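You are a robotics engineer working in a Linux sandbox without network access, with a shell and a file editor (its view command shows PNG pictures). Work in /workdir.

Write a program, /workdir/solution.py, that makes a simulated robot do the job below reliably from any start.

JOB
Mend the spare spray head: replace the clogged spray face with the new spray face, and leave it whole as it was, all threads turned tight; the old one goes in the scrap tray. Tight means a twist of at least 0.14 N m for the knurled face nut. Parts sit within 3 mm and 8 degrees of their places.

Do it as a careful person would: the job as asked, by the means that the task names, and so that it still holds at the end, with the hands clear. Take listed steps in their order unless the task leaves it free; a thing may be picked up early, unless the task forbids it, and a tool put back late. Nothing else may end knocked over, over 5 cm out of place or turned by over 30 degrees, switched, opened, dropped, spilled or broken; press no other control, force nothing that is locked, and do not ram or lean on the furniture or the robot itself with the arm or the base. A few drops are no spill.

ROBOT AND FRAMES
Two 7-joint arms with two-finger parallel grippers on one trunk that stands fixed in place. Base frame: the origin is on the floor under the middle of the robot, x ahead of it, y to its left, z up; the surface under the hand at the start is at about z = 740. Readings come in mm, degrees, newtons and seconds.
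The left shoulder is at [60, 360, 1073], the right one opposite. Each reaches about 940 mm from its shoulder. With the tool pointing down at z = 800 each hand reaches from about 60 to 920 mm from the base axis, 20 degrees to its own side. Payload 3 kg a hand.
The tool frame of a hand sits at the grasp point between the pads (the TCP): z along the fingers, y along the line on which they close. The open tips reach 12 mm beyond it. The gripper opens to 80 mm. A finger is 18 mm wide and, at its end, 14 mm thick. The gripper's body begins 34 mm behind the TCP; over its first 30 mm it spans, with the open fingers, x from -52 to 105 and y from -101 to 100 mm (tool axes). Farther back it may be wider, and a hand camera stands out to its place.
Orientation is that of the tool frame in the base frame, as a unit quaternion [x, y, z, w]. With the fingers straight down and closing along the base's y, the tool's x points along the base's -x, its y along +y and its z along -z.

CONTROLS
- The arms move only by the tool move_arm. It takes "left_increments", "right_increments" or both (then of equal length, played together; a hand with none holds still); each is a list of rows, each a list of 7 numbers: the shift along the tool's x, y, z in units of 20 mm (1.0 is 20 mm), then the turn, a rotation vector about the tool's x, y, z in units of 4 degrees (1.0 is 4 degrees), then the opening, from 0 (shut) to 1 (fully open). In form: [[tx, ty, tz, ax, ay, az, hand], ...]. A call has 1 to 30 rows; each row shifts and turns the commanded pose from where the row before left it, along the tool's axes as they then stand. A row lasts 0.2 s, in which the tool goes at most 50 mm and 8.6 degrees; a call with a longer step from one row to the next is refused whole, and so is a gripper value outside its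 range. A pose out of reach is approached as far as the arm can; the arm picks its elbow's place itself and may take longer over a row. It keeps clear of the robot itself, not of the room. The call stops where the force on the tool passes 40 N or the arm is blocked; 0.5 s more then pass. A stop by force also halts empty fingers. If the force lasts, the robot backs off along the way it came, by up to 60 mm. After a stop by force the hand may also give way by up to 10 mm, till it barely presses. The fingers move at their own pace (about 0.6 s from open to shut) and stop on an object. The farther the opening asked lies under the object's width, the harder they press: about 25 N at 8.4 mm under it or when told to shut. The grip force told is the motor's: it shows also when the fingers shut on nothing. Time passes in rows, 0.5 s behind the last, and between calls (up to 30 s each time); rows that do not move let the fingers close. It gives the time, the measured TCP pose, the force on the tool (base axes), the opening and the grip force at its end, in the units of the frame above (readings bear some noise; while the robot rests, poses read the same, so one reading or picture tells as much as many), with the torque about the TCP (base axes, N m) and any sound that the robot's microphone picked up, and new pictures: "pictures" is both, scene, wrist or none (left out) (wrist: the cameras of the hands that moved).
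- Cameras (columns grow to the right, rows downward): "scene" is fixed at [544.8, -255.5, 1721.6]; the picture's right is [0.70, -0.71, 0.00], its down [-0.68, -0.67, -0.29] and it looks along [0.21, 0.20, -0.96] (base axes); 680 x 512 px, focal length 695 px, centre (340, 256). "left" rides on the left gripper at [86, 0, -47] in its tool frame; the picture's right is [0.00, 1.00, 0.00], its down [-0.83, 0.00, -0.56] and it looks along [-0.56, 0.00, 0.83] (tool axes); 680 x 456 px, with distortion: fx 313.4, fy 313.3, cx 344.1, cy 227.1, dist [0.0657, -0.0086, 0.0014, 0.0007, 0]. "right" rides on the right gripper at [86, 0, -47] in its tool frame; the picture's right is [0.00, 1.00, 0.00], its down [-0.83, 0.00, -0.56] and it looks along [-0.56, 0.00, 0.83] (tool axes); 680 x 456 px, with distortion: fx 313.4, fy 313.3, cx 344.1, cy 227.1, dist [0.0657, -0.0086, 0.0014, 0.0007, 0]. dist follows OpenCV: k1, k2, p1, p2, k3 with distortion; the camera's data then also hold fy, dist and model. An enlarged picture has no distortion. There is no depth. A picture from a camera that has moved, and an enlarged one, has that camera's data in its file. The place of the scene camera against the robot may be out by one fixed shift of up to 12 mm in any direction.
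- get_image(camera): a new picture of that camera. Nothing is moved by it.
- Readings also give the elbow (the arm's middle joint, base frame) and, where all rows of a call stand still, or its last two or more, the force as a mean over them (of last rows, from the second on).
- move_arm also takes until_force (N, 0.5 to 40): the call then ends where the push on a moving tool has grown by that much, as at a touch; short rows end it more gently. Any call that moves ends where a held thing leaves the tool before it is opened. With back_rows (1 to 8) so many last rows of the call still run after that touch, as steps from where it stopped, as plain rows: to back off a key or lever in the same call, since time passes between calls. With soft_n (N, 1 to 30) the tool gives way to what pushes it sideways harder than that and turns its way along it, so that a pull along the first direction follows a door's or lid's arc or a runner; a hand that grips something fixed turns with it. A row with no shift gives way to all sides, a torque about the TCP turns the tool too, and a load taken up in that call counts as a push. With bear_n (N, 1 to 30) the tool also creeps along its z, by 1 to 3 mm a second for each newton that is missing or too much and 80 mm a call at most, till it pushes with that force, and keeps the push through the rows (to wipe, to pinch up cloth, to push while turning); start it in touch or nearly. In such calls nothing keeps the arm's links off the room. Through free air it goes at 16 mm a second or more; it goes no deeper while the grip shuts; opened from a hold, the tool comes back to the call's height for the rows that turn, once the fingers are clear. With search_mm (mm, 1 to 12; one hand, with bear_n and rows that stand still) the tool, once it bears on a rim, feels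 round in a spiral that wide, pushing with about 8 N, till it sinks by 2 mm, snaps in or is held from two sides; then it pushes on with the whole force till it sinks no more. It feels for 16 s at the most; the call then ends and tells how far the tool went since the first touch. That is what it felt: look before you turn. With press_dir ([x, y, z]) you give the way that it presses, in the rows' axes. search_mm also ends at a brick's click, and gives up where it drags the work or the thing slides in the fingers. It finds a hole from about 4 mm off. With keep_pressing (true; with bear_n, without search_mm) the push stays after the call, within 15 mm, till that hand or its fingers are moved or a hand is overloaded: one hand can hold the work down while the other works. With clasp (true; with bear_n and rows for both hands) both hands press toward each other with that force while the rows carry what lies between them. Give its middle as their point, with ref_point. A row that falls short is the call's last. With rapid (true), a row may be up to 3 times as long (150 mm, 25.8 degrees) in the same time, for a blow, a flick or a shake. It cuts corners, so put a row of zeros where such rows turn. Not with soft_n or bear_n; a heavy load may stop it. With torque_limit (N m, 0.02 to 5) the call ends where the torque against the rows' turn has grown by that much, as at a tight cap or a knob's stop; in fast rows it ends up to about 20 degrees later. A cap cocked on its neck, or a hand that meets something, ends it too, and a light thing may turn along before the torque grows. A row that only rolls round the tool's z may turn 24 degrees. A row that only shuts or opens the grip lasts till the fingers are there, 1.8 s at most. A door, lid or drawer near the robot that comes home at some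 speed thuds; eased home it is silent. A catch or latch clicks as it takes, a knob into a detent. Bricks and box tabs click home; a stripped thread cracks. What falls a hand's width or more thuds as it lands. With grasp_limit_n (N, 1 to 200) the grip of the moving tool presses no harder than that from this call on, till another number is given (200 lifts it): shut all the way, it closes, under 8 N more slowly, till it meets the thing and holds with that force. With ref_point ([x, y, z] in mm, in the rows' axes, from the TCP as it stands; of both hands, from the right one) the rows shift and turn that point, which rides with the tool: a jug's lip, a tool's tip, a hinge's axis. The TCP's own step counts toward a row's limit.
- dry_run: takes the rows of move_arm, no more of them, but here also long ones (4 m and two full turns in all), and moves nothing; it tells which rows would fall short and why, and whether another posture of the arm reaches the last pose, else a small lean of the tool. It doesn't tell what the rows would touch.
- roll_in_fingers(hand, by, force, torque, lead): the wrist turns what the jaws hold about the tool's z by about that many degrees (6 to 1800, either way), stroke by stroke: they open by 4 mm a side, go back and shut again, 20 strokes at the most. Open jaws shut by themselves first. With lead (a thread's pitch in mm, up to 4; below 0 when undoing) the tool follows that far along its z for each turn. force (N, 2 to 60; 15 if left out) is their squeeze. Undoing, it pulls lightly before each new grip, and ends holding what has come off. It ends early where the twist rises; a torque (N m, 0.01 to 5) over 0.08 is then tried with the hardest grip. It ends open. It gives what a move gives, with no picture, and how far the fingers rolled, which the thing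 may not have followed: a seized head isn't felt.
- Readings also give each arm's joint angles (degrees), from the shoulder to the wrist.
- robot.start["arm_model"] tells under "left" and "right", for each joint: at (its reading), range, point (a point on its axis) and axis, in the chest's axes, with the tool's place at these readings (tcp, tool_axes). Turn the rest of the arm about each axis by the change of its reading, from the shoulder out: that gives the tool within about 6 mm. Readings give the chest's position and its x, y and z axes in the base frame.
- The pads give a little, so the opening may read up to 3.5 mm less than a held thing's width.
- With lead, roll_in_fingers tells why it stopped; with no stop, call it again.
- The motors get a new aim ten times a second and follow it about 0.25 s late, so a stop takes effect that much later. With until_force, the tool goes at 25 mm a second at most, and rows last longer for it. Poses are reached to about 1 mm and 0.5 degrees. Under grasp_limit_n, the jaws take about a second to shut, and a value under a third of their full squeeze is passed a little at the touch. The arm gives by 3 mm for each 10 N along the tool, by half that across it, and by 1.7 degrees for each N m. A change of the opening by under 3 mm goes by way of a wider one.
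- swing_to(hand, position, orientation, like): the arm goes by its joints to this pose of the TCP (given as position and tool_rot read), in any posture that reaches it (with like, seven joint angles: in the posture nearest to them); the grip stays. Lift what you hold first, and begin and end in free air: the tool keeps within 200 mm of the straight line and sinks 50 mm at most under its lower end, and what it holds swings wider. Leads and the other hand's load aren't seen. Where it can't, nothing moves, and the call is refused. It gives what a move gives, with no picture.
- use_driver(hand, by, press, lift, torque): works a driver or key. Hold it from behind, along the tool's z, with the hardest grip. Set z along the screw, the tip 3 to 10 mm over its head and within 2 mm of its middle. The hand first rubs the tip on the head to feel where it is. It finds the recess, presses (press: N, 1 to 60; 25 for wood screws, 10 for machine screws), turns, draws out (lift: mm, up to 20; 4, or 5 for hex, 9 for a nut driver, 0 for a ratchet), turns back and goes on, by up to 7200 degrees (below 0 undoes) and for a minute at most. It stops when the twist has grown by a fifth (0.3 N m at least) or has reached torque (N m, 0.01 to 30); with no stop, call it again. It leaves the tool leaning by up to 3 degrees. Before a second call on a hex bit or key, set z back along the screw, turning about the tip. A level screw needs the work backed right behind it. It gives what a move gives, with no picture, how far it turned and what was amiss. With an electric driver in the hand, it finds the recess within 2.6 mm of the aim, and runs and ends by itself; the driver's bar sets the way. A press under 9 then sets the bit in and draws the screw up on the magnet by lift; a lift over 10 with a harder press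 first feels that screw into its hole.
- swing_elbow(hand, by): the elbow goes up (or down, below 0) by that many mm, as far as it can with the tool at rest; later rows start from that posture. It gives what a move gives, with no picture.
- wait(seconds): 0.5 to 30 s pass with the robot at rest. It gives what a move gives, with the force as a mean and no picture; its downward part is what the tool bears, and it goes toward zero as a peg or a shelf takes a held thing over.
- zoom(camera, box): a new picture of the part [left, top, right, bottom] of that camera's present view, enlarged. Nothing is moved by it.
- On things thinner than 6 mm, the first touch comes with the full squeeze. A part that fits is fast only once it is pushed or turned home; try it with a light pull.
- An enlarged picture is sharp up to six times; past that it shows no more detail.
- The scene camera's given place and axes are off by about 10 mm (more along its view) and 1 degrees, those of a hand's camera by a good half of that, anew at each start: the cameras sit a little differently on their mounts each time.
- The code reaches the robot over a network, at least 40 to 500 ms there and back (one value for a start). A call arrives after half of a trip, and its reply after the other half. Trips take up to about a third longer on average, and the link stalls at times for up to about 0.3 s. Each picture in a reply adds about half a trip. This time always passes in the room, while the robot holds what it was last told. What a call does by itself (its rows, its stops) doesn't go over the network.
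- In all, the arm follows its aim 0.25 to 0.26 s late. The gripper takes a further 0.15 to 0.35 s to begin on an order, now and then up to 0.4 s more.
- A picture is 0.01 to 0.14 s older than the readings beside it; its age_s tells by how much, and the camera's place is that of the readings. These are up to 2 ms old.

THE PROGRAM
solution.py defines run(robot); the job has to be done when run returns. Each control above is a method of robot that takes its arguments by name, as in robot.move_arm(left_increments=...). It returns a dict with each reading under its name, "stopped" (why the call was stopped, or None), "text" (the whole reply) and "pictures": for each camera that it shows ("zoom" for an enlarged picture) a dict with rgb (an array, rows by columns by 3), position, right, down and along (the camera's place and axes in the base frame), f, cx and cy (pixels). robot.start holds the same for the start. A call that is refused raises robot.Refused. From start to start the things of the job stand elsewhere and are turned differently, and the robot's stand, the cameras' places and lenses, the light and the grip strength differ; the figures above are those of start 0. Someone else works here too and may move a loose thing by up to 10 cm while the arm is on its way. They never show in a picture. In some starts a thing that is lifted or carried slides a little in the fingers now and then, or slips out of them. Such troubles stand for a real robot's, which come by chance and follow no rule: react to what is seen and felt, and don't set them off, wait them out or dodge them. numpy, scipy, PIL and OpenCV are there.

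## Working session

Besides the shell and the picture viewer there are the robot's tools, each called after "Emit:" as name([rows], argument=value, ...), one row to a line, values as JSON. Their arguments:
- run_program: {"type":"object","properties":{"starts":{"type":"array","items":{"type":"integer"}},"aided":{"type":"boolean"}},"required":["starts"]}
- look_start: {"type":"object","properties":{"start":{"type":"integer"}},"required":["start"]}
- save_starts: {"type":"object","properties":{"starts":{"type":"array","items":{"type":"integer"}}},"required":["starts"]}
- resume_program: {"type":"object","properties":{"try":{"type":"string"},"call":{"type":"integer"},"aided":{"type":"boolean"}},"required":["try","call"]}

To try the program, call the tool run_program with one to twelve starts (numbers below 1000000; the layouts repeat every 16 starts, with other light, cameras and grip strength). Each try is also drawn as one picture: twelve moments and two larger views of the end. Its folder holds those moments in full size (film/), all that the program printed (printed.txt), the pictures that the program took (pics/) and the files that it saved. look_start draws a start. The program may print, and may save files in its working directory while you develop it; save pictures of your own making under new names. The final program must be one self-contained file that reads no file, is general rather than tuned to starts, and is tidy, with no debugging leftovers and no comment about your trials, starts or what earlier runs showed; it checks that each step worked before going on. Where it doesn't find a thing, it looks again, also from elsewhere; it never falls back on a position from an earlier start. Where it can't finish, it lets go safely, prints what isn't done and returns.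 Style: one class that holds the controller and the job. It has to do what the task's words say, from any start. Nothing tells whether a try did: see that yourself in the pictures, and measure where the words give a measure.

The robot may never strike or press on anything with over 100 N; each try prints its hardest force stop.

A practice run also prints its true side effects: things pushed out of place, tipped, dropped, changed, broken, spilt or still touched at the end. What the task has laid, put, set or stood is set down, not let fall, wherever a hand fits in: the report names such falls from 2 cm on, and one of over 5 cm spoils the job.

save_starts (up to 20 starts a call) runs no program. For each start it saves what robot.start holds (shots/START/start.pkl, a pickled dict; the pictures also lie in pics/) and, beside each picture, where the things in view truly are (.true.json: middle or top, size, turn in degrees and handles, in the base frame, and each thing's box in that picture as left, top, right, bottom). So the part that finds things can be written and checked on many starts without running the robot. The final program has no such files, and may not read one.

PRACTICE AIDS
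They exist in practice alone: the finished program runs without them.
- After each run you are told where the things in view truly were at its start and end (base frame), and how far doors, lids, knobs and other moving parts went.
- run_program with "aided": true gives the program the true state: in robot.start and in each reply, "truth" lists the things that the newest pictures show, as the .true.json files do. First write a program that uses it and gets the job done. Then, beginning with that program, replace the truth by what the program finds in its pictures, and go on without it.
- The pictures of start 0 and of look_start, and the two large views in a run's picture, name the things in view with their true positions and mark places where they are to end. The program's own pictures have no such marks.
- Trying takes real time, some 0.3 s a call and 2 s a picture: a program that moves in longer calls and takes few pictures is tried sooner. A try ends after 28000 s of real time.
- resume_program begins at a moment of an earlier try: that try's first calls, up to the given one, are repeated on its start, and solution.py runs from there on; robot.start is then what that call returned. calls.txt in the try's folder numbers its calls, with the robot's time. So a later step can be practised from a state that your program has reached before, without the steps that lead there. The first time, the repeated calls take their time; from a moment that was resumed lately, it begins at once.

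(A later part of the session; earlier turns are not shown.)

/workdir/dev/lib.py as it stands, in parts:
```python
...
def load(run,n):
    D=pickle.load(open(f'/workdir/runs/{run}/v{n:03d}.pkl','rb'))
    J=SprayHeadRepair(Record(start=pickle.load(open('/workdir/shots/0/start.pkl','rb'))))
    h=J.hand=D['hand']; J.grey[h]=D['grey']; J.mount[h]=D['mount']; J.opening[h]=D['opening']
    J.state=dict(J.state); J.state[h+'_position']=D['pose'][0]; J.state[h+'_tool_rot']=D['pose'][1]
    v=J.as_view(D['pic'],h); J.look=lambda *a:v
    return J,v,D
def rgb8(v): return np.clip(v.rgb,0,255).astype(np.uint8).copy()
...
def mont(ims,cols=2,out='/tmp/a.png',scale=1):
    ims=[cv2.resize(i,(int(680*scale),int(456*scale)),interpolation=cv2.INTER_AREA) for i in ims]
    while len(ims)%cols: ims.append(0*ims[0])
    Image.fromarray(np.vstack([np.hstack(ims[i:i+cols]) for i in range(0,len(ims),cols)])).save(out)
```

```bash
cd /workdir && for s in 26 30; do echo == $s; sed -n '/> fit_ring/,/Trying again/p' runs/015_start$s/printed.txt | sed -n '/lower_onto/,$p' | cut -c1-260 | sed 's/j[-0-9,]* el[0-9]*//'; done; echo == 16;  sed -n '/> fit_nut/,/Trying again/p' runs/015_start16/printed.txt | sed -n '/lower_onto/,$p' | cut -c1-330 | sed 's/j[-0-9,]* el[0-9]*//'
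cat > /tmp/t.py <<'E'
exec(open('/workdir/dev/lib.py').read())
ims=[];V=[]
for n in (1,2,3,4):
    J,v,D=load('015_start18',n); V.append(v); ims.append(rgb8(v))
    print(D['grey'])
mont(ims)
E
python3 /tmp/t.py
```

```text
== 26
 > lower_onto_head bumper ring 0 0 -10
  . t300 n17 l 781.2,135.5,919.1 e-0.2,0.1,-17 F0.0,0.2,-0.1 Tz0.02 o58.6 g33.9   bumper ri[782, 136, 917]y-25t0
  > measure_head
   view 24
  < measure_head None [781.1, 136.1, 830.0][0.83, -3.02, 8.64, -0.18, -0.13, 0.09] true spare spr[789, 97, 791]y-78t0 new spray[781, 136, 824]y-7t0 bumper ri[782, 136, 917]y-25t0 knurled f[560, 181, 750]y162t0 clogged s[764, -134, 750]y-125t0 cpu0.1
  > measure_load
   view 25
   > fit_outline bumper ring [[{hand=left},arr]] [781.5, 135.4, 917.2] [0.01, 0.0, 1.0] [3,0.30,3,0.50] R[-0.0, 0.0, -17.0]
   < fit_outline {at=[780.3, 136.0, 919.5] axis=[-0.02, 0.02, 1.0] fit=0.93 miss=0.20}  cpu0.2
  < measure_load None offset [1.0, 0.2, -0.4][0.03, 0.0, -1.0] at [780.3, 136.0, 919.5] true bumper ri[782, 136, 917]y-25t0 cpu0.2
  . t303 n9 l 782.8,136.9,846.1 e0.8,1.3,-17 F-0.3,0.4,0.4 Tz-0.01 o58.6 g34.1   bumper ri[783, 137, 844]y-25t2
  . t304 n1 l 782.7,135.2,846.6 e0.6,1.8,-17 F0.3,-0.1,-0.9 Tz0.0 o58.6 g34.4   bumper ri[783, 135, 845]y-25t2
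  . t305 n1 l 781.4,135.7,846.2 e0.6,1.8,-17 F0.4,-0.4,-0.7 Tz-0.01 o58.6 g34.3   bumper ri[782, 135, 844]y-25t2
  . t306 n1 l 782.0,135.9,846.0 e0.8,1.4,-17 F0.4,1.1,-0.3 Tz0.01 o58.6 g33.9   bumper ri[782, 136, 844]y-25t2
  . t307 n1 l 782.2,136.0,847.3 e0.8,1.4,-17 F0.0,-0.6,-1.2 Tz-0.01 o58.6 g34.1   bumper ri[782, 136, 845]y-25t2
  . t308 n1 l 781.7,134.5,847.4 e0.6,1.8,-17 F0.0,0.1,-0.1 Tz0.0 o58.6 g34.3   bumper ri[782, 135, 845]y-25t2
  . t308 n1 l 781.9,136.2,846.2 e0.6,1.8,-17 F0.5,0.2,-0.6 Tz-0.04 o58.6 g34.1   bumper ri[783, 136, 844]y-25t2
  . t310 n10 l 782.1,135.8,843.9 e0.6,1.8,-17 F0.3,-0.1,-0.4 Tz-0.01 o58.6 g34.4  stopped in row 3 (left hand): the force on the tool changed by as much as was asked; the commanded pose now lies on the row's line, as far along as th bumper 
  > press 8 3
   . t315 n3 l 780.5,135.6,823.0 e0.8,0.6,-17 F-1.3,1.1,4.9 Tz0.02 o58.6 g34.0  the left tool went since the first touch: [-1.5, -0.4, -20.8] | stopped in row 3 (left hand): it sank and bears again, or is held from two sides; the commanded 
  . t318 n8 l 780.7,135.9,858.9 e0.8,0.6,-17 F0.5,0.1,-0.5 Tz-0.01 o58.6 g33.7   bumper ri[781, 136, 857]y-25t3
Trying again: the bumper ring does not go onto the head.
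> fit_ring bumper ring
 > fetch bumper ring
  > pick_up bumper ring left
   > plan_grasp bumper ring left
   < plan_grasp {hand=left position=[621.3, -20.5, 755.5] room=20}  cpu0.3
   . t341 n10 l 621.1,-20.2,816.2 e-0.3,-0.1,-70 F-0.5,0.6,0.0 Tz0.0 o79.6 g0.1   
   > read_part bumper ring
    view 28
    > fit_outline bumper ring [[{hand=left},arr]] [621.3, -20.5, 754.0] [0.0, 0.0, 1.0] [10,10,0.05,0.20]
    < fit_outline {at=[621.0, -20.3, 754.0] axis=[0.0, -0.0, 1.0] fit=0.99 miss=0.16}  cpu0.2
   < read_part True [621.0, -20.3, 754.0][0.0, 0.0, 1.0] true bumper ri[621, -20, 754]y-25t0 cpu0.3
   . t342 n3 l 621.1,-20.3,787.6 e0.4,-0.2,-70 F-0.6,0.0,0.4 Tz0.02 o79.6 g0.0   
   . t344 n7 l 621.4,-20.5,757.7 e-0.2,-0.0,-70 F-0.2,-0.4,-0.3 Tz0.0 o79.6 g0.0   
   . t345 n1 l 620.3,-20.8,756.3 e-0.2,-0.0,-70 F-0.3,-0.4,0.4 Tz0.0 o79.6 g0.1   
   . t346 n1 l 620.9,-19.6,755.3 e-0.2,-0.0,-70 F0.3,0.0,0.7 Tz0.03 o79.6 g0.0   
   > close_on bumper ring
    . t348 n1 l 621.0,-19.6,755.3 e-0.2,-0.0,-70 F0.1,0.1,-0.0 Tz0.04 o57.2 g34.2   
   < close_on None offset [-0.6, -0.0, 1.3][-0.0, -0.0, -1.0] at [621.0, -20.3, 754.0] true bumper ri[621, -20, 754]y-25t0 cpu0.0
   . t349 n2 l 620.7,-19.5,784.4 e-0.1,0.1,-70 F-0.5,-0.1,-1.5 Tz0.0 o57.2 g34.3   bumper ri[621, -20, 783]y-25t0
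 > lower_onto_head bumper ring 0 0 -10
  . t353 n17 l 780.7,136.9,919.9 e0.1,-0.0,-17 F0.9,0.6,-0.1 Tz0.03 o57.2 g33.9   bumper ri[781, 137, 918]y28t0
  > measure_head
   view 29
  < measure_head None [780.6, 135.6, 830.0][0.83, -3.02, 8.64, -0.18, -0.13, 0.09] true spare spr[789, 97, 791]y-78t0 new spray[781, 136, 824]y-6t0 bumper ri[781, 137, 918]y28t0 knurled f[560, 181, 750]y162t0 clogged s[764, -134, 750]y-125t0 cpu0.1
  > measure_load
   view 30
   > fit_outline bumper ring [[{hand=left},arr]] [781.3, 136.7, 918.6] [0.0, -0.0, 1.0] [3,0.30,3,0.50] R[0.0, 0.0, -17.0]
   < fit_outline {at=[780.8, 136.6, 919.3] axis=[0.01, -0.0, 1.0] fit=0.97 miss=0.17}  cpu0.2
  < measure_load None offset [-0.6, -0.0, 1.3][-0.0, -0.0, -1.0] at [781.3, 136.7, 918.6] true bumper ri[781, 136, 918]y28t0 cpu0.2
  . t356 n8 l 780.0,135.2,847.8 e0.1,-0.0,-17 F0.1,0.8,0.0 Tz0.0 o57.2 g34.1   bumper ri[781, 135, 846]y28t0
  . t357 n1 l 780.7,135.9,848.2 e-0.4,-0.2,-17 F0.3,-0.6,-1.2 Tz0.01 o57.2 g33.8   bumper ri[781, 136, 847]y28t0
  . t358 n1 l 780.3,135.7,848.5 e0.1,-0.0,-17 F0.2,-0.1,-0.9 Tz0.02 o57.2 g34.6   bumper ri[781, 136, 847]y28t0
  . t360 n10 l 779.9,135.7,831.1 e0.1,-0.0,-17 F-0.5,-0.2,-0.7 Tz-0.02 o57.2 g33.7  stopped in row 8 (left hand): the force on the tool changed by as much as was asked; the commanded pose now lies on the row's line, as far along as th bumpe
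  > press 8 3
   . t362 n3 l 779.7,136.2,821.2 e-0.0,-0.1,-17 F-1.6,0.6,3.5 Tz0.02 o57.2 g33.6  the left tool went since the first touch: [-0.3, 0.3, -0.7] | heard: snap | stopped in row 3 (left hand): it sank and bears again, or is held from two sides; 
 > press 10
  . t364 n8 l 779.7,136.2,821.2 e-0.0,-0.1,-17 F-5.3,1.7,9.0 Tz0.01 o57.2 g34.2   bumper ri[780, 136, 820]y28t0
 > let_go_on_head bumper ring
  . t366 n1 l 779.7,136.3,821.2 e-0.0,-0.1,-17 F-0.2,-0.1,0.3 Tz0.02 o80.0 g0.1   
  . t367 n3 l 779.3,136.7,864.2 e-0.0,-0.1,-17 F-1.1,-0.5,-0.6 Tz-0.01 o80.0 g0.1   
> fit_nut knurled face nut
 > fetch knurled face nut
  > pick_up knurled face nut left
   > plan_grasp knurled face nut left
   < plan_grasp {hand=left position=[560.5, 180.2, 759.0] room=20}  cpu0.3
   . t370 n11 l 561.0,179.9,818.9 e0.0,0.0,-60 F-0.2,0.0,0.6 Tz-0.02 o80.0 g0.0   
   > read_part knurled face nut
    view 31
    > fit_outline knurled face nut [[{hand=left},arr]] [560.5, 180.2, 750.5] [0.0, 0.0, 1.0] [10,10,0.05,0.20]
    < fit_outline {at=[560.3, 180.6, 750.5] axis=[0.0, -0.0, 1.0] fit=1.00 miss=0.08}  cpu0.2
   < read_part True [560.3, 180.6, 750.5][0.0, 0.0, 1.0] true knurled f[560, 181, 750]y162t0 cpu0.2
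   . t372 n4 l 559.9,180.7,782.3 e0.0,0.0,-60 F-0.1,0.5,0.1 Tz0.04 o41.9 g0.0   
   . t374 n5 l 560.7,179.9,758.9 e0.0,0.0,-60 F-0.1,-0.5,0.8 Tz0.01 o41.9 g0.0   
   . t375 n1 l 560.6,180.8,759.1 e0.0,0.0,-60 F1.2,0.1,-0.6 Tz-0.02 o41.9 g0.1   
   > close_on knurled face nut
    . t376 n1 l 560.6,180.8,758.9 e0.0,0.0,-60 F-0.1,0.1,0.3 Tz0.0 o20.9 g33.7   
   < close_on None offset [-0.0, -0.0, 8.4][0.0, 0.0, -1.0] at [560.3, 180.6, 750.5] true knurled f[561, 181, 751]y163t0 cpu0.0
   . t378 n2 l 560.2,180.3,789.0 e-0.0,0.2,-60 F-0.2,0.9,-0.7 Tz-0.02 o20.9 g34.4   knurled f[560, 180, 781]y163t0
 > lower_onto_head knurled face nut 75.00 12.00 16.50
  . t382 n17 l 780.3,135.7,890.7 e0.1,-0.5,57 F0.2,-0.3,-0.5 Tz0.0 o20.9 g33.9   knurled f[781, 136, 882]y-80t0
  > measure_head
   view 32
  < measure_head None [780.5, 135.6, 830.0][0.83, -3.02, 8.64, -0.18, -0.13, 0.09] true spare spr[789, 97, 791]y-78t0 new spray[781, 136, 824]y-6t0 bumper ri[780, 136, 820]y28t0 knurled f[781, 136, 882]y-80t0 clogged s[764, -134, 750]y-125t0 cpu0.1
  > measure_load
   view 33
   > fit_outline knurled face nut [[{hand=left},arr]] [780.4, 135.7, 882.3] [-0.01, -0.0, 1.0] [3,0.30,3,0.50] R[-0.0, -0.0, 57.0]
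   < fit_outline {at=[780.0, 135.4, 882.7] axis=[0.05, 0.08, 1.0] fit=0.89 miss=0.22}  cpu0.2
  < measure_load None offset [-0.0, -0.0, 8.4][0.0, 0.0, -1.0] at [780.4, 135.7, 882.3] true knurled f[781, 136, 882]y-80t0 cpu0.2
  . t384 n4 l 780.7,135.4,864.1 e-0.1,-0.1,58 F0.9,-0.7,0.4 Tz0.01 o20.9 g33.8   knurled f[781, 136, 856]y-79t0
  . t385 n4 l 780.6,136.0,854.9 e-0.1,-0.1,58 F-0.9,0.1,-0.5 Tz-0.01 o20.9 g33.7  stopped in row 4 (left hand): the force on the tool changed by as much as was asked; the commanded pose now lies on the row's line, as far along as th knur
 > press 3
  . t388 n8 l 780.6,136.0,854.9 e-0.1,-0.1,58 F-0.8,0.3,2.3 Tz0.0 o20.9 g33.9   knurled f[781, 136, 846]y-79t0
 . t388 n1 l 780.6,136.0,854.9 e-0.1,-0.1,58 F-1.9,0.8,5.3 Tz-0.03 o20.9 g34.2   knurled f[781, 136, 846]y-79t0
 > run_nut_down
  . t391 n10 l 780.7,136.0,853.8 e-0.1,0.1,178 F-2.1,3.2,4.6 Tz0.03 o20.9 g34.5   knurled f[781, 136, 846]y42t0
  . t393 n1 l 780.7,136.1,853.8 e-0.1,0.1,178 F0.1,0.0,0.1 Tz0.0 o35.8 g0.1   
  . t396 n11 l 781.1,136.0,851.0 e-0.0,0.5,58 F0.0,0.2,-0.1 Tz0.0 o35.8 g0.0   
  . t396 n1 l 780.5,135.1,853.3 e-0.3,-0.2,57 F-0.3,-0.3,0.0 Tz0.01 o35.8 g0.0   
  . t397 n1 l 780.0,135.4,854.5 e0.1,0.1,58 F0.5,0.4,0.5 Tz-0.01 o35.8 g0.0   
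  > close_on knurled face nut
   . t398 n1 l 780.1,135.3,854.4 e0.1,0.1,58 F0.6,-0.6,0.2 Tz-0.05 o20.9 g33.8   
  < close_on None offset [-0.5, -0.0, 8.6][-0.0, 0.0, -1.0] at [780.5, 135.6, 845.8] true knurled f[781, 136, 846]y42t0 cpu0.0
  . t401 n10 l 781.1,136.0,853.9 e0.2,-0.2,177 F2.5,0.8,-0.4 Tz-0.03 o20.9 g33.7   knurled f[781, 136, 845]y163t0
  . t403 n1 l 781.1,136.0,853.9 e0.2,-0.2,177 F0.3,0.1,-0.1 Tz-0.01 o36.2 g0.1   
  . t406 n11 l 780.2,135.1,853.6 e0.3,0.0,59 F0.6,-0.6,0.3 Tz-0.01 o36.2 g0.0   
  > close_on knurled face nut
   . t407 n1 l 780.4,135.9,853.4 e0.3,0.0,58 F0.2,0.2,0.3 Tz-0.01 o21.1 g33.5   
  < close_on None offset [0.2, -0.0, 8.2][0.0, 0.01, -1.0] at [780.5, 135.6, 845.2] true knurled f[781, 136, 845]y162t0 cpu0.0
  . t410 n10 l 780.5,136.2,852.6 e0.1,-0.0,178 F0.8,-1.3,-0.3 Tz0.01 o21.1 g34.1   knurled f[781, 136, 844]y-78t0
  . t411 n1 l 780.5,136.2,852.7 e0.1,-0.0,178 F-0.2,-0.2,-0.1 Tz-0.04 o36.0 g0.1   
  . t414 n10 l 780.2,135.9,852.0 e0.1,-0.2,59 F-0.2,-0.4,-0.8 Tz0.02 o36.0 g0.0   
  . t414 n1 l 780.2,135.1,853.5 e-0.0,0.3,57 F0.5,0.6,0.3 Tz0.0 o36.0 g0.0   
  > close_on knurled face nut
   . t416 n1 l 780.1,135.3,853.4 e-0.1,0.4,57 F-0.6,0.2,0.2 Tz-0.01 o21.0 g34.0   
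  < close_on None offset [-0.5, -0.0, 8.9][0.01, -0.0, -1.0] at [780.5, 135.6, 844.5] true knurled f[781, 136, 844]y-78t0 cpu0.0
  . t418 n10 l 781.1,135.8,852.6 e0.2,-0.0,177 F4.9,0.8,-0.4 Tz0.03 o21.0 g34.3   knurled f[781, 136, 844]y42t0
  . t419 n1 l 780.3,135.6,852.6 e0.2,-0.0,177 F1.6,0.6,-0.4 Tz0.01 o36.2 g0.0   
  . t422 n11 l 780.7,135.9,852.3 e-0.2,0.0,58 F-0.1,0.4,0.5 Tz0.0 o36.2 g0.0   
  > close_on knurled face nut
   . t423 n1 l 780.4,135.9,852.5 e0.2,0.3,58 F-0.8,0.4,0.1 Tz-0.02 o21.3 g34.0   
  < close_on None offset [0.2, -0.0, 8.7][-0.01, -0.0, -1.0] at [780.5, 135.6, 843.8] true knurled f[781, 136, 844]y42t0 cpu0.0
  . t426 n10 l 780.8,136.2,851.9 e0.1,0.2,178 F0.5,-0.3,0.5 Tz-0.03 o21.3 g33.9   knurled f[781, 136, 843]y163t0
  . t427 n1 l 780.8,136.1,851.9 e0.1,0.2,178 F-0.3,0.2,-0.2 Tz0.0 o36.6 g0.0   
  . t430 n10 l 780.4,135.5,851.2 e0.2,0.1,58 F0.5,-0.1,0.7 Tz-0.01 o36.6 g0.1   
  > close_on knurled face nut
   . t431 n1 l 780.4,135.8,850.9 e0.2,0.1,58 F-1.3,0.7,0.3 Tz-0.03 o21.0 g33.9   
  < close_on None offset [0.1, -0.0, 7.7][-0.0, 0.0, -1.0] at [780.5, 135.6, 843.2] true knurled f[781, 136, 843]y163t0 cpu0.0
  . t434 n10 l 781.0,136.0,850.3 e0.2,0.1,177 F3.9,0.8,0.0 Tz-0.01 o21.0 g33.8   knurled f[781, 136, 842]y-78t0
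  . t435 n1 l 781.0,135.7,849.9 e0.2,0.1,178 F1.5,0.6,-0.7 Tz-0.01 o36.0 g0.0   
  . t438 n11 l 780.2,135.1,850.1 e-0.1,-0.1,58 F-0.4,-0.7,0.0 Tz-0.03 o36.0 g0.1   
  . t439 n1 l 780.4,136.5,850.3 e0.4,0.1,57 F0.2,0.7,-0.1 Tz0.0 o36.0 g0.1   
  . t440 n1 l 780.9,135.4,851.7 e-0.4,0.3,58 F-0.1,0.0,-0.1 Tz-0.03 o36.0 g0.2   
  > close_on knurled face nut
   . t441 n1 l 780.4,135.9,851.7 e-0.4,0.3,58 F-1.5,0.7,0.3 Tz0.0 o20.7 g33.9   
  < close_on None offset [0.1, -0.0, 9.2][0.02, -0.0, -1.0] at [780.5, 135.6, 842.5] true knurled f[781, 136, 842]y-78t0 cpu0.0
  . t444 n10 l 780.7,136.1,851.0 e-0.0,-0.1,178 F-3.0,2.5,2.3 Tz0.0 o20.7 g33.8   knurled f[781, 136, 842]y42t0
  . t445 n1 l 780.9,135.9,849.8 e-0.0,-0.1,178 F-0.5,0.5,0.4 Tz0.01 o36.2 g0.0   
  . t448 n11 l 780.5,135.4,849.7 e-0.4,0.2,58 F0.3,-0.6,0.1 Tz0.0 o36.2 g0.1   
  > close_on knurled face nut
   . t449 n1 l 780.2,135.7,850.5 e-0.2,0.1,58 F-1.1,0.4,0.1 Tz0.03 o21.1 g34.1   
  < close_on None offset [-0.1, -0.0, 8.7][-0.01, -0.01, -1.0] at [780.5, 135.6, 841.8] true knurled f[781, 136, 842]y43t0 cpu0.0
  . t451 n10 l 781.1,136.2,849.8 e0.0,0.0,177 F-2.0,2.7,0.2 Tz-0.07 o21.1 g34.1   knurled f[781, 136, 841]y163t0
  . t453 n1 l 781.0,135.4,849.2 e0.0,0.0,178 F-0.8,1.0,-0.2 Tz-0.02 o36.0 g0.0   
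  . t455 n10 l 781.3,135.8,850.0 e-0.4,0.2,58 F-0.2,0.3,-0.2 Tz-0.04 o36.0 g0.1   
  > close_on knurled face nut
   . t456 n1 l 780.4,135.8,849.5 e-0.3,0.2,57 F-1.5,0.9,0.0 Tz0.0 o21.2 g34.0   
  < close_on None offset [0.1, -0.0, 8.3][0.0, 0.01, -1.0] at [780.5, 135.6, 841.2] true knurled f[781, 136, 841]y163t0 cpu0.0
  . t459 n10 l 780.7,136.0,848.8 e0.1,0.3,177 F-0.1,2.2,0.2 Tz0.04 o21.2 g33.9   knurled f[781, 136, 840]y-77t0
  . t460 n1 l 780.5,135.5,848.5 e-0.3,0.0,177 F-0.5,0.9,0.2 Tz-0.01 o36.1 g0.1   
  . t463 n11 l 781.0,135.5,848.8 e-0.3,0.1,58 F-0.6,0.5,0.5 Tz0.01 o36.1 g0.0   
  > close_on knurled face nut
   . t464 n1 l 780.4,135.9,848.3 e-0.4,0.2,58 F-1.7,0.9,0.9 Tz-0.01 o21.1 g33.6   
  < close_on None offset [0.1, -0.0, 7.8][0.02, -0.01, -1.0] at [780.5, 135.6, 840.5] true knurled f[781, 136, 840]y-78t0 cpu0.0
  . t465 n10 l 780.9,136.5,848.4 e-0.5,0.2,54 F0.2,1.0,1.3 Tz0.09 o21.6 g34.4  stopped in row 2 (left hand): the torque grew by the amount asked; the commanded pose is now the measured one knurled f[781, 136, 840]y-99t0
  . t466 n1 l 780.3,135.6,848.2 e-0.3,0.1,54 F1.0,0.2,-0.0 Tz0.01 o36.3 g0.0   
  . t467 n1 l 780.4,135.8,848.2 e-0.5,0.1,57 F-0.4,0.7,-0.5 Tz-0.02 o36.3 g0.1   
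  > close_on knurled face nut
   . t469 n1 l 780.3,135.7,848.1 e-0.5,0.1,57 F0.0,-0.2,0.0 Tz0.02 o21.1 g33.6   
  < close_on None offset [-0.1, -0.0, 7.6][0.02, -0.01, -1.0] at [780.5, 135.6, 840.5] true knurled f[781, 136, 840]y-98t0 cpu0.0
  . t470 n15 l 780.3,135.7,848.2 e-0.2,0.1,56 F-0.7,0.3,0.1 Tz-0.04 o21.1 g33.7  stopped in row 3 (left hand): the torque grew by the amount asked; the commanded pose is now the measured one knurled f[781, 136, 840]y-98t0
 > tighten
  . t471 n1 l 780.3,135.7,848.3 e-0.2,0.1,56 F0.1,-0.3,-0.2 Tz-0.01 o36.1 g0.1   
  . t472 n5 l 780.1,135.6,848.2 e-0.2,0.3,-62 F0.7,0.5,1.1 Tz0.01 o36.1 g0.0   
  > close_on knurled face nut
   . t474 n1 l 780.7,135.7,848.3 e-0.2,0.1,-62 F0.2,-0.2,0.0 Tz-0.05 o21.3 g34.1   
  < close_on None offset [-0.0, -0.0, 7.8][-0.02, -0.01, -1.0] at [780.5, 135.6, 840.5] true knurled f[780, 136, 840]y-98t0 cpu0.0
  . t477 n10 l 780.4,135.8,848.2 e-0.5,0.0,-92 F4.4,0.7,-0.6 Tz0.27 o21.3 g33.7   knurled f[780, 136, 840]y-99t0
  . t478 n1 l 780.1,135.3,848.0 e-0.4,0.1,-92 F0.9,0.6,0.0 Tz0.0 o36.5 g0.0   
  . t479 n2 l 779.8,135.3,848.0 e-0.4,-0.0,-62 F0.1,0.8,-0.1 Tz0.01 o36.5 g0.1   
  . t480 n1 l 780.9,136.1,849.1 e0.1,0.1,-62 F0.0,-0.3,-0.8 Tz-0.01 o36.5 g0.0   
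  > close_on knurled face nut
   . t482 n1 l 780.6,135.9,849.0 e0.1,0.1,-62 F-0.6,0.1,0.1 Tz0.08 o21.1 g34.0   
  < close_on None offset [-0.3, -0.0, 8.5][-0.0, -0.01, -1.0] at [780.5, 135.6, 840.5] true knurled f[780, 136, 840]y-99t0 cpu0.0
< truncated lines 177-386 >
...,-103 F-0.2,0.1,0.1 Tz0.0 o36.3 g0.1   
  . t584 n2 l 662.8,43.7,848.2 e-0.3,0.0,-73 F0.5,0.1,0.5 Tz-0.02 o36.3 g0.0   
  . t586 n1 l 662.3,44.5,848.4 e0.4,-0.2,-73 F0.2,1.0,0.1 Tz-0.02 o36.3 g0.0   
  > close_on knurled face nut
   . t587 n1 l 662.6,44.8,849.0 e0.4,-0.2,-73 F0.9,0.0,0.1 Tz-0.02 o20.9 g22.9   
  < close_on None offset [-0.4, 0.0, 8.5][0.06, -0.0, -1.0] at [662.8, 44.5, 840.5] true knurled f[663, 45, 840]y-143t0 cpu0.0
  . t590 n6 l 662.5,45.2,849.0 e0.2,-0.1,-85 F0.2,0.0,0.1 Tz0.09 o22.0 g22.8   knurled f[663, 45, 840]y-143t0
  . t591 n1 l 662.5,45.2,849.0 e0.2,-0.1,-85 F-0.0,0.0,0.2 Tz-0.02 o36.3 g0.1   
  . t592 n1 l 662.6,45.3,848.7 e0.3,-0.0,-73 F0.4,0.3,-0.3 Tz-0.02 o36.3 g0.0   
  > close_on knurled face nut
   . t594 n1 l 662.5,45.3,848.6 e0.3,-0.0,-73 F-0.1,0.1,0.4 Tz0.04 o21.3 g22.7   
  < close_on None offset [-0.9, -0.0, 8.1][0.06, 0.01, -1.0] at [662.8, 44.5, 840.5] true knurled f[663, 45, 840]y-143t0 cpu0.0
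  . t597 n10 l 662.6,45.5,849.0 e0.4,-0.1,-103 F1.9,0.9,0.9 Tz0.15 o21.3 g23.4   knurled f[663, 45, 840]y-143t0
  . t598 n1 l 662.1,45.2,848.8 e0.4,-0.1,-103 F1.0,0.1,-0.1 Tz0.0 o36.2 g0.0   
  . t600 n2 l 662.6,44.9,849.6 e0.3,0.0,-73 F-0.7,0.5,0.5 Tz0.01 o36.2 g0.1   
  > close_on knurled face nut
   . t601 n1 l 662.6,45.1,849.5 e0.3,0.0,-73 F-0.1,0.3,0.3 Tz0.03 o21.2 g23.1   
  < close_on None offset [-0.7, -0.0, 9.0][0.04, 0.03, -1.0] at [662.8, 44.5, 840.5] true knurled f[663, 45, 840]y-143t0 cpu0.0
  . t603 n6 l 662.6,44.9,849.5 e0.3,0.0,-84 F0.5,0.4,-0.6 Tz0.06 o21.6 g23.7   knurled f[663, 45, 840]y-144t0
Stopped: the nut does not get tight. Not done: turn the nut tight.
> recover None
 . t605 n2 r 470.0,-520.1,999.5 e0.1,0.3,0 F0.3,0.0,0.5 Tz0.02 o80.1 g0.1   
 > let_go_on_head knurled face nut
  . t606 n1 l 662.6,44.9,849.5 e0.3,0.0,-85 F-0.2,0.1,-0.2 Tz-0.01 o41.8 g0.1   
  . t607 n2 l 662.6,45.0,869.2 e0.3,0.0,-85 F-0.5,-0.4,-0.1 Tz0.04 o41.8 g0.0   
. t612 n20 l 469.4,520.9,999.4 e-0.2,-0.2,0 F0.0,0.4,0.3 Tz0.03 o79.5 g0.0   
== 16
 > lower_onto_head knurled face nut -165.00 12.00 16.50
  . t304 n17 r 682.9,-65.2,889.9 e-0.1,0.2,-170 F-0.4,-0.4,0.2 Tz0.0 o21.2 g32.7   knurled f[682, -65, 881]y-109t0
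  > measure_head
   view 28
  < measure_head None [683.3, -66.3, 830.0][-1.17, 7.06, 2.45, 1.31, 0.28, -0.25] true spare spr[690, -105, 791]y-81t0 new spray[683, -66, 824]y-113t0 bumper ri[683, -65, 820]y-85t0 knurled f[682, -65, 881]y-109t0 clogged s[828, -318, 750]y-99t0 cpu0.1
  > measure_load
   view 29
   > fit_outline knurled face nut [[{hand=right},arr]] [682.8, -65.2, 881.3] [-0.0, 0.01, 1.0] [3,0.30,3,0.50] R[0.0, -0.0, -170.0]
   < fit_outline {at=[685.0, -65.6, 884.4] axis=[0.1, 0.03, 0.99] fit=0.74 miss=0.35}  cpu0.4
  < measure_load None offset [2.0, 0.7, 5.5][0.1, -0.01, -0.99] at [685.0, -65.6, 884.4] true knurled f[682, -65, 881]y-109t0 cpu0.4
  . t306 n4 r 681.2,-65.0,860.2 e1.5,-6.0,-170 F0.0,-0.6,-0.4 Tz-0.02 o21.2 g32.9   knurled f[681, -65, 852]y-109t6
  . t307 n1 r 681.0,-66.0,859.9 e1.4,-5.9,-170 F0.2,-0.7,0.5 Tz0.02 o21.2 g32.9   knurled f[680, -66, 851]y-109t6
  . t308 n1 r 680.5,-66.7,860.8 e1.0,-5.7,-170 F-0.7,0.3,-1.6 Tz-0.04 o21.2 g32.9   knurled f[680, -67, 852]y-109t6
  . t308 n1 r 681.3,-66.0,860.7 e1.6,-5.5,-170 F-0.7,-0.6,-0.3 Tz0.01 o21.2 g32.9   knurled f[681, -66, 852]y-109t6
  . t309 n1 r 680.8,-65.8,861.1 e1.4,-6.0,-170 F0.3,0.0,-0.4 Tz-0.02 o21.2 g32.8   knurled f[680, -66, 853]y-109t6
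  . t310 n4 r 682.4,-65.5,856.0 e1.4,-6.0,-170 F3.8,-0.3,-0.7 Tz0.0 o21.2 g33.0  stopped in row 4 (right hand): the force on the tool changed by as much as was asked; the commanded pose now lies on the row's line, as far along as t knurled f[682, -65, 847]y-109t6
  > press 8 3
   . t315 n3 r 683.4,-65.4,854.9 e1.1,-5.9,-170 F2.6,0.5,7.1 Tz0.04 o21.2 g32.9  the right tool went since the first touch: [1.0, 0.3, -0.9] | stopped in row 3 (right hand): it sank and bears again, or is held from two sides; the commanded pose is now the measured one knurled f[683, -65, 846]y-110t0
  . t316 n4 r 683.7,-65.2,873.0 e1.1,-5.9,-170 F0.3,-0.7,-0.8 Tz-0.04 o21.2 g32.8   knurled f[683, -65, 864]y-110t0
Trying again: the knurled face nut does not go onto the head.
> fit_nut knurled face nut
 > fetch knurled face nut
  > pick_up knurled face nut right
   > plan_grasp knurled face nut right
   < plan_grasp {hand=right position=[578.2, 61.7, 759.0] room=20}  cpu0.3
   . t338 n6 r 577.7,62.3,819.2 e0.3,0.0,60 F0.4,-0.1,0.5 Tz-0.03 o79.8 g0.1   
   > read_part knurled face nut
    view 32
    > fit_outline knurled face nut [[{hand=right},arr]] [578.2, 61.7, 750.5] [0.0, 0.0, 1.0] [10,10,0.05,0.20]
    < fit_outline {at=[578.2, 61.7, 750.5] axis=[0.0, 0.0, 1.0] fit=1.00 miss=0.09}  cpu0.1
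   < read_part True [578.2, 61.7, 750.5][0.0, 0.0, 1.0] true knurled f[578, 62, 750]y-150t0 cpu0.2
   . t340 n4 r 579.0,60.6,780.7 e-0.3,0.1,60 F1.0,-0.7,1.1 Tz-0.05 o41.7 g0.1   
   . t341 n5 r 577.5,62.0,760.3 e0.1,-0.2,60 F0.0,-0.6,0.4 Tz-0.01 o41.7 g0.1   
   . t342 n1 r 578.4,61.6,759.5 e0.1,-0.2,60 F0.0,0.8,0.6 Tz-0.04 o41.7 g0.1   
   > close_on knurled face nut
    . t344 n1 r 578.0,61.8,759.4 e-0.3,-0.0,60 F0.1,-0.1,0.1 Tz0.03 o21.4 g33.4   
   < close_on None offset [-0.1, -0.0, 8.9][0.0, -0.0, -1.0] at [578.2, 61.7, 750.5] true knurled f[578, 62, 751]y-150t0 cpu0.0
   . t345 n2 r 577.9,61.9,788.8 e-0.2,0.1,60 F-0.3,0.0,-0.2 Tz0.0 o21.4 g32.8   knurled f[578, 62, 780]y-150t0
 > lower_onto_head knurled face nut -165.00 12.00 16.50
  . t349 n19 r 684.0,-66.1,891.0 e0.0,0.0,-170 F0.9,0.0,-0.3 Tz0.03 o21.4 g33.0   knurled f[684, -66, 882]y-20t0
  > measure_head
   view 33
  < measure_head None [683.3, -66.7, 830.0][-1.17, 7.06, 2.45, 1.31, 0.28, -0.25] true spare spr[690, -105, 791]y-81t0 new spray[683, -66, 824]y-113t0 bumper ri[683, -65, 820]y-85t0 knurled f[684, -66, 882]y-20t0 clogged s[828, -318, 750]y-99t0 cpu0.1
  > measure_load
   view 34
   > fit_outline knurled face nut [[{hand=right},arr]] [683.9, -66.1, 882.1] [0.0, 0.0, 1.0] [3,0.30,3,0.50] R[0.0, 0.0, -170.0]
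   < fit_outline {at=[684.5, -66.6, 882.8] axis=[0.03, 0.01, 1.0] fit=0.68 miss=0.38}  cpu0.2
  < measure_load None offset [-0.1, -0.0, 8.9][0.0, -0.0, -1.0] at [683.9, -66.1, 882.1] true knurled f[684, -66, 882]y-20t0 cpu0.2
  . t351 n4 r 683.5,-66.4,863.7 e0.5,-0.2,-169 F-0.2,-0.1,-0.3 Tz-0.01 o21.4 g33.0   knurled f[683, -66, 855]y-20t0
  . t352 n1 r 683.5,-66.3,864.6 e0.1,0.0,-170 F-0.1,-0.2,-0.2 Tz-0.02 o21.4 g33.2   knurled f[683, -66, 856]y-20t0
  . t353 n4 r 683.3,-65.1,855.1 e-0.0,0.1,-170 F-0.5,1.0,-0.5 Tz-0.01 o21.4 g32.7  stopped in row 4 (right hand): the force on the tool changed by as much as was asked; the commanded pose now lies on the row's line, as far along as t knurled f[683, -65, 846]y-20t0
 > press 3
  . t356 n8 r 683.3,-65.1,855.1 e0.1,0.0,-170 F-1.1,2.4,2.0 Tz0.04 o21.4 g32.6   knurled f[683, -65, 846]y-20t0
 . t356 n1 r 683.3,-65.1,855.1 e0.1,0.0,-170 F-1.2,1.9,4.0 Tz-0.01 o21.4 g33.1   knurled f[683, -65, 846]y-20t0
 > run_nut_down
  . t359 n10 r 682.6,-65.2,854.6 e-0.2,-0.2,-50 F-5.0,0.0,4.1 Tz0.02 o21.4 g32.8   knurled f[683, -65, 846]y100t0
  . t360 n1 r 682.6,-65.2,854.5 e-0.2,-0.2,-50 F-0.1,0.1,-0.0 Tz0.02 o36.4 g0.1   
  . t363 n11 r 683.3,-66.2,851.5 e0.0,-0.3,-169 F-0.1,-0.5,0.7 Tz0.01 o36.4 g0.1   
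  . t364 n1 r 683.6,-66.2,853.3 e-0.0,0.5,-170 F0.7,0.0,0.1 Tz0.02 o36.4 g0.0   
  . t365 n1 r 682.9,-67.3,854.3 e0.1,-0.3,-170 F-0.7,-0.5,1.0 Tz0.02 o36.4 g0.0   
  > close_on knurled face nut
   . t366 n1 r 682.4,-65.5,854.3 e0.1,-0.3,-170 F0.2,2.3,-0.1 Tz0.03 o21.3 g33.3   
  < close_on None offset [0.6, 0.0, 8.5][0.0, -0.01, -1.0] at [683.3, -66.7, 845.8] true knurled f[683, -65, 846]y100t0 cpu0.0
  . t368 n10 r 683.1,-65.8,853.7 e-0.0,-0.1,-50 F0.1,2.9,0.3 Tz0.04 o21.3 g32.6   knurled f[683, -65, 845]y-141t0
  . t369 n1 r 683.8,-67.4,853.6 e0.0,-0.3,-50 F-0.7,1.8,-0.5 Tz0.02 o36.4 g0.0   
  . t372 n11 r 684.3,-67.0,854.0 e-0.1,-0.5,-169 F1.5,0.1,0.2 Tz-0.02 o36.4 g0.0   
  . t373 n1 r 682.8,-67.5,853.8 e0.2,0.0,-170 F-1.0,-0.5,0.2 Tz-0.01 o36.4 g0.0   
  > close_on knurled face nut
   . t374 n1 r 682.5,-65.4,853.6 e0.2,0.0,-170 F0.1,1.9,0.2 Tz0.02 o21.7 g33.0   
  < close_on None offset [0.5, 0.0, 8.4][-0.01, -0.0, -1.0] at [683.3, -66.7, 845.2] true knurled f[683, -65, 845]y-140t0 cpu0.0
  . t377 n10 r 683.1,-65.6,853.0 e0.2,-0.1,-51 F1.9,4.2,-1.0 Tz0.0 o21.7 g32.8   knurled f[683, -65, 844]y-20t0
  . t378 n1 r 683.2,-65.7,853.1 e0.2,-0.1,-51 F0.0,0.5,-0.1 Tz0.0 o36.2 g0.0   
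  . t381 n11 r 681.9,-67.6,852.3 e0.3,0.3,-169 F0.6,-0.8,-0.2 Tz0.01 o36.2 g0.0   
  . t382 n1 r 683.3,-67.3,852.7 e0.1,-0.1,-171 F-0.2,0.0,-0.4 Tz-0.01 o36.2 g0.1   
  > close_on knurled face nut
   . t383 n1 r 682.7,-65.3,852.9 e0.2,-0.1,-170 F-0.1,2.1,-0.2 Tz0.04 o21.3 g32.8   
  < close_on None offset [0.3, 0.0, 8.4][0.0, 0.01, -1.0] at [683.3, -66.7, 844.5] true knurled f[683, -65, 844]y-20t0 cpu0.0
  . t385 n10 r 682.5,-65.4,852.1 e0.0,0.0,-51 F-5.3,1.4,0.6 Tz-0.02 o21.3 g33.2   knurled f[683, -65, 844]y99t0
  . t387 n1 r 682.6,-65.4,852.2 e0.0,0.0,-51 F-0.7,0.6,-0.3 Tz-0.02 o36.5 g0.1   
  . t390 n11 r 683.7,-66.7,852.5 e-0.2,-0.3,-169 F0.5,-0.3,0.0 Tz0.0 o36.5 g0.0   
  > close_on knurled face nut
   . t391 n1 r 683.3,-65.3,852.2 e-0.2,-0.2,-170 F0.2,2.2,0.1 Tz-0.01 o21.3 g33.1   
  < close_on None offset [-0.3, 0.0, 8.4][0.01, -0.0, -1.0] at [683.3, -66.7, 843.8] true knurled f[683, -65, 844]y99t0 cpu0.0
  . t394 n10 r 682.3,-64.8,851.6 e0.1,-0.0,-50 F-3.0,2.7,0.5 Tz0.0 o21.3 g32.9   knurled f[683, -65, 843]y-141t0
  . t395 n1 r 682.4,-64.9,851.7 e0.1,-0.0,-50 F-0.6,0.4,-0.1 Tz0.01 o36.5 g0.0   
  . t398 n10 r 683.7,-67.2,850.8 e-0.3,-0.1,-169 F0.5,-0.3,0.2 Tz0.01 o36.5 g0.0   
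  . t398 n1 r 683.1,-66.8,851.7 e-0.0,0.3,-170 F0.2,-0.7,-0.6 Tz0.01 o36.5 g0.0   
  > close_on knurled face nut
   . t400 n1 r 682.6,-65.5,850.6 e0.5,0.0,-170 F-0.4,1.6,-0.0 Tz0.0 o21.3 g33.4   
  < close_on None offset [0.4, 0.0, 7.4][-0.01, -0.01, -1.0] at [683.3, -66.7, 843.2] true knurled f[683, -65, 843]y-141t0 cpu0.0
  . t402 n10 r 682.5,-65.5,850.2 e0.1,-0.2,-51 F-2.2,3.5,0.2 Tz-0.01 o21.3 g33.0   knurled f[683, -65, 842]y-21t0
  . t404 n1 r 682.6,-65.5,850.2 e0.2,-0.2,-51 F-0.6,0.1,-0.2 Tz-0.03 o36.6 g0.2   
  . t407 n11 r 683.3,-66.0,850.8 e0.1,0.1,-169 F-1.1,-0.5,0.2 Tz0.01 o36.6 g0.1   
  > close_on knurled face nut
   . t408 n1 r 682.9,-65.2,850.4 e0.1,0.1,-169 F0.1,1.3,0.1 Tz-0.01 o21.4 g33.0   
  < close_on None offset [0.1, 0.0, 7.9][-0.01, 0.01, -1.0] at [683.3, -66.7, 842.5] true knurled f[683, -65, 842]y-22t0 cpu0.0
  . t411 n10 r 682.4,-65.0,849.7 e0.2,0.1,-49 F-6.2,1.0,0.5 Tz-0.01 o21.4 g33.2   knurled f[683, -65, 842]y98t0
  . t412 n1 r 682.5,-65.1,849.9 e0.3,0.0,-49 F-0.3,0.5,-0.4 Tz-0.02 o36.6 g0.1   
  . t415 n10 r 683.2,-66.3,850.1 e0.0,0.0,-169 F0.3,-0.7,-0.2 Tz-0.01 o36.6 g0.1   
  > close_on knurled face nut
   . t416 n1 r 683.0,-65.3,849.5 e0.0,0.0,-169 F-0.3,1.4,0.2 Tz0.0 o21.3 g32.9   
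  < close_on None offset [-0.0, 0.0, 7.7][0.02, 0.01, -1.0] at [683.3, -66.7, 841.8] true knurled f[682, -65, 842]y98t0 cpu0.0
  . t419 n10 r 682.3,-65.0,848.8 e0.4,0.2,-50 F-5.4,1.1,0.8 Tz0.02 o21.2 g32.6   knurled f[682, -65, 841]y-143t0
  . t421 n1 r 682.4,-65.0,848.9 e0.4,0.1,-50 F-0.3,0.1,0.0 Tz-0.03 o36.3 g0.0   
  . t423 n11 r 683.2,-65.4,849.7 e0.0,0.0,-169 F0.2,0.8,0.7 Tz-0.01 o36.3 g0.0   
  . t424 n1 r 683.6,-67.6,849.4 e0.1,0.0,-170 F-0.3,0.3,0.9 Tz0.03 o36.3 g0.0   
  > close_on knurled face nut
   . t425 n1 r 682.2,-65.6,849.3 e0.1,0.0,-170 F-0.4,2.2,-0.1 Tz0.02 o21.1 g32.9   
  < close_on None offset [0.8, 0.0, 8.1][0.0, -0.01, -1.0] at [683.3, -66.7, 841.2] true knurled f[682, -65, 841]y-143t0 cpu0.0
  . t428 n10 r 682.7,-65.6,848.6 e0.3,-0.1,-49 F-1.6,0.0,0.0 Tz-0.13 o21.1 g33.0  stopped in row 10 (right hand): the torque grew by the amount asked; the commanded pose is now the measured one knurled f[682, -65, 840]y-21t0
  . t429 n1 r 682.8,-65.7,848.7 e0.3,-0.1,-49 F-0.5,0.3,-0.1 Tz-0.01 o36.6 g0.0   
  . t432 n10 r 683.1,-66.9,848.0 e-0.1,-0.4,-169 F-0.4,0.0,-0.2 Tz0.02 o36.6 g0.1   
  . t433 n1 r 682.8,-65.9,848.4 e0.2,0.1,-170 F-0.1,0.2,-0.2 Tz0.01 o36.6 g0.0   
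  . t433 n1 r 682.2,-66.6,849.4 e0.2,0.1,-170 F-0.4,-0.1,0.0 Tz0.01 o36.6 g0.0   
  . t434 n1 r 683.5,-66.1,848.3 e-0.1,-0.2,-170 F-0.5,0.2,-0.2 Tz-0.01 o36.6 g0.1   
  > close_on knurled face nut
   . t436 n1 r 683.3,-65.2,848.6 e0.0,-0.2,-170 F0.0,1.6,-0.3 Tz0.02 o21.3 g32.9   
  < close_on None offset [-0.3, 0.0, 8.1][-0.01, 0.01, -1.0] at [683.3, -66.7, 840.5] true knurled f[682, -65, 840]y-21t0 cpu0.0
  . t437 n15 r 683.3,-65.3,848.5 e0.0,-0.2,-175 F0.0,0.9,0.7 Tz-0.05 o21.3 g33.3  stopped in row 3 (right hand): the torque grew by the amount asked; the commanded pose is now the measured one knurled f[682, -65, 840]y-27t0
 > tighten
  . t438 n1 r 683.3,-65.4,848.5 e0.0,-0.2,-175 F0.0,0.3,-0.1 Tz0.03 o36.4 g0.1   
  . t440 n5 r 683.1,-65.2,848.9 e0.3,-0.2,70 F-0.3,-0.4,0.2 Tz0.0 o36.4 g0.0   
  . t440 n1 r 683.2,-66.1,848.3 e-0.3,0.1,71 F0.9,0.3,-0.1 Tz0.03 o36.4 g0.0   
  > close_on knurled face nut
   . t441 n1 r 682.1,-65.6,848.2 e-0.3,0.2,71 F-1.8,-0.1,0.4 Tz0.01 o21.1 g32.9   
  < close_on None offset [0.6, -0.0, 7.7][0.02, 0.01, -1.0] at [683.3, -66.7, 840.5] true knurled f[682, -65, 840]y-27t0 cpu0.0
  . t445 n10 r 682.0,-65.5,848.2 e-0.2,0.2,41 F-3.4,3.7,0.8 Tz0.26 o21.0 g33.3   knurled f[682, -65, 840]y-34t0
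  . t446 n1 r 682.1,-65.4,848.4 e-0.2,0.2,41 F-0.8,0.2,-0.1 Tz-0.01 o35.8 g0.0   
  . t447 n2 r 683.4,-66.6,848.8 e-0.2,0.1,70 F0.6,-0.7,-0.6 Tz0.0 o35.8 g0.0   
  > close_on knurled face nut
   . t448 n1 r 682.1,-66.0,848.5 e-0.4,0.1,70 F-2.2,0.1,0.3 Tz0.03 o21.2 g33.4   
  < close_on None offset [0.2, -0.0, 8.0][0.02, 0.02, -1.0] at [683.3, -66.7, 840.5] true knurled f[682, -65, 840]y-34t0 cpu0.0
  . t449 n6 r 682.1,-66.0,848.4 e-0.4,0.2,70 F-0.9,-0.7,0.7 Tz-0.1 o21.2 g32.8  stopped in row 2 (right hand): the torque grew by the amount asked; the commanded pose is now the measured one knurled f[682, -65, 840]y-34t0
 > let_go_on_head knurled face nut
  . t451 n1 r 682.1,-66.0,848.4 e-0.4,0.2,70 F-0.1,-0.1,-0.0 Tz0.01 o41.9 g0.0   
  . t452 n2 r 682.3,-66.0,869.3 e-0.4,0.2,70 F-0.4,0.5,-0.2 Tz-0.01 o41.9 g0.0   
 > nut_height
  . t452 n1 r 683.2,-66.8,875.4 e-0.4,0.2,70 F0.6,-0.6,0.5 Tz0.01 o41.9 g0.1   
  . t454 n1 r 683.2,-66.7,875.4 e-0.4,0.2,70 F0.1,-0.1,0.1 Tz0.01 o0.0 g23.6   
  . t456 n8 r 683.2,-66.8,863.4 e-0.4,0.2,70 F-0.4,-0.9,-0.6 Tz-0.01 o0.0 g23.2  stopped in row 8 (right hand): the force on the tool changed by as much as was asked; the commanded pose now lies on the row's line, as far along as t 
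  . t457 n1 r 682.3,-66.7,881.4 e-0.4,0.2,70 F0.3,-0.2,-1.0 Tz-0.01 o0.0 g22.8   
 < nut_height 0.00  cpu0.0
> recover None
 . t458 n2 l 470.0,519.5,1000.0 e0.2,-0.2,-0 F0.2,-0.4,-0.6 Tz0.0 o79.7 g0.1   
. t463 n19 r 471.6,-520.2,1001.9 e-0.0,0.1,0 F-1.3,0.4,0.4 Tz0.0 o79.8 g0.0   
[124. 132. 128.]
[117. 122. 116.]
[117. 122. 116.]
[124. 132. 128.]
```

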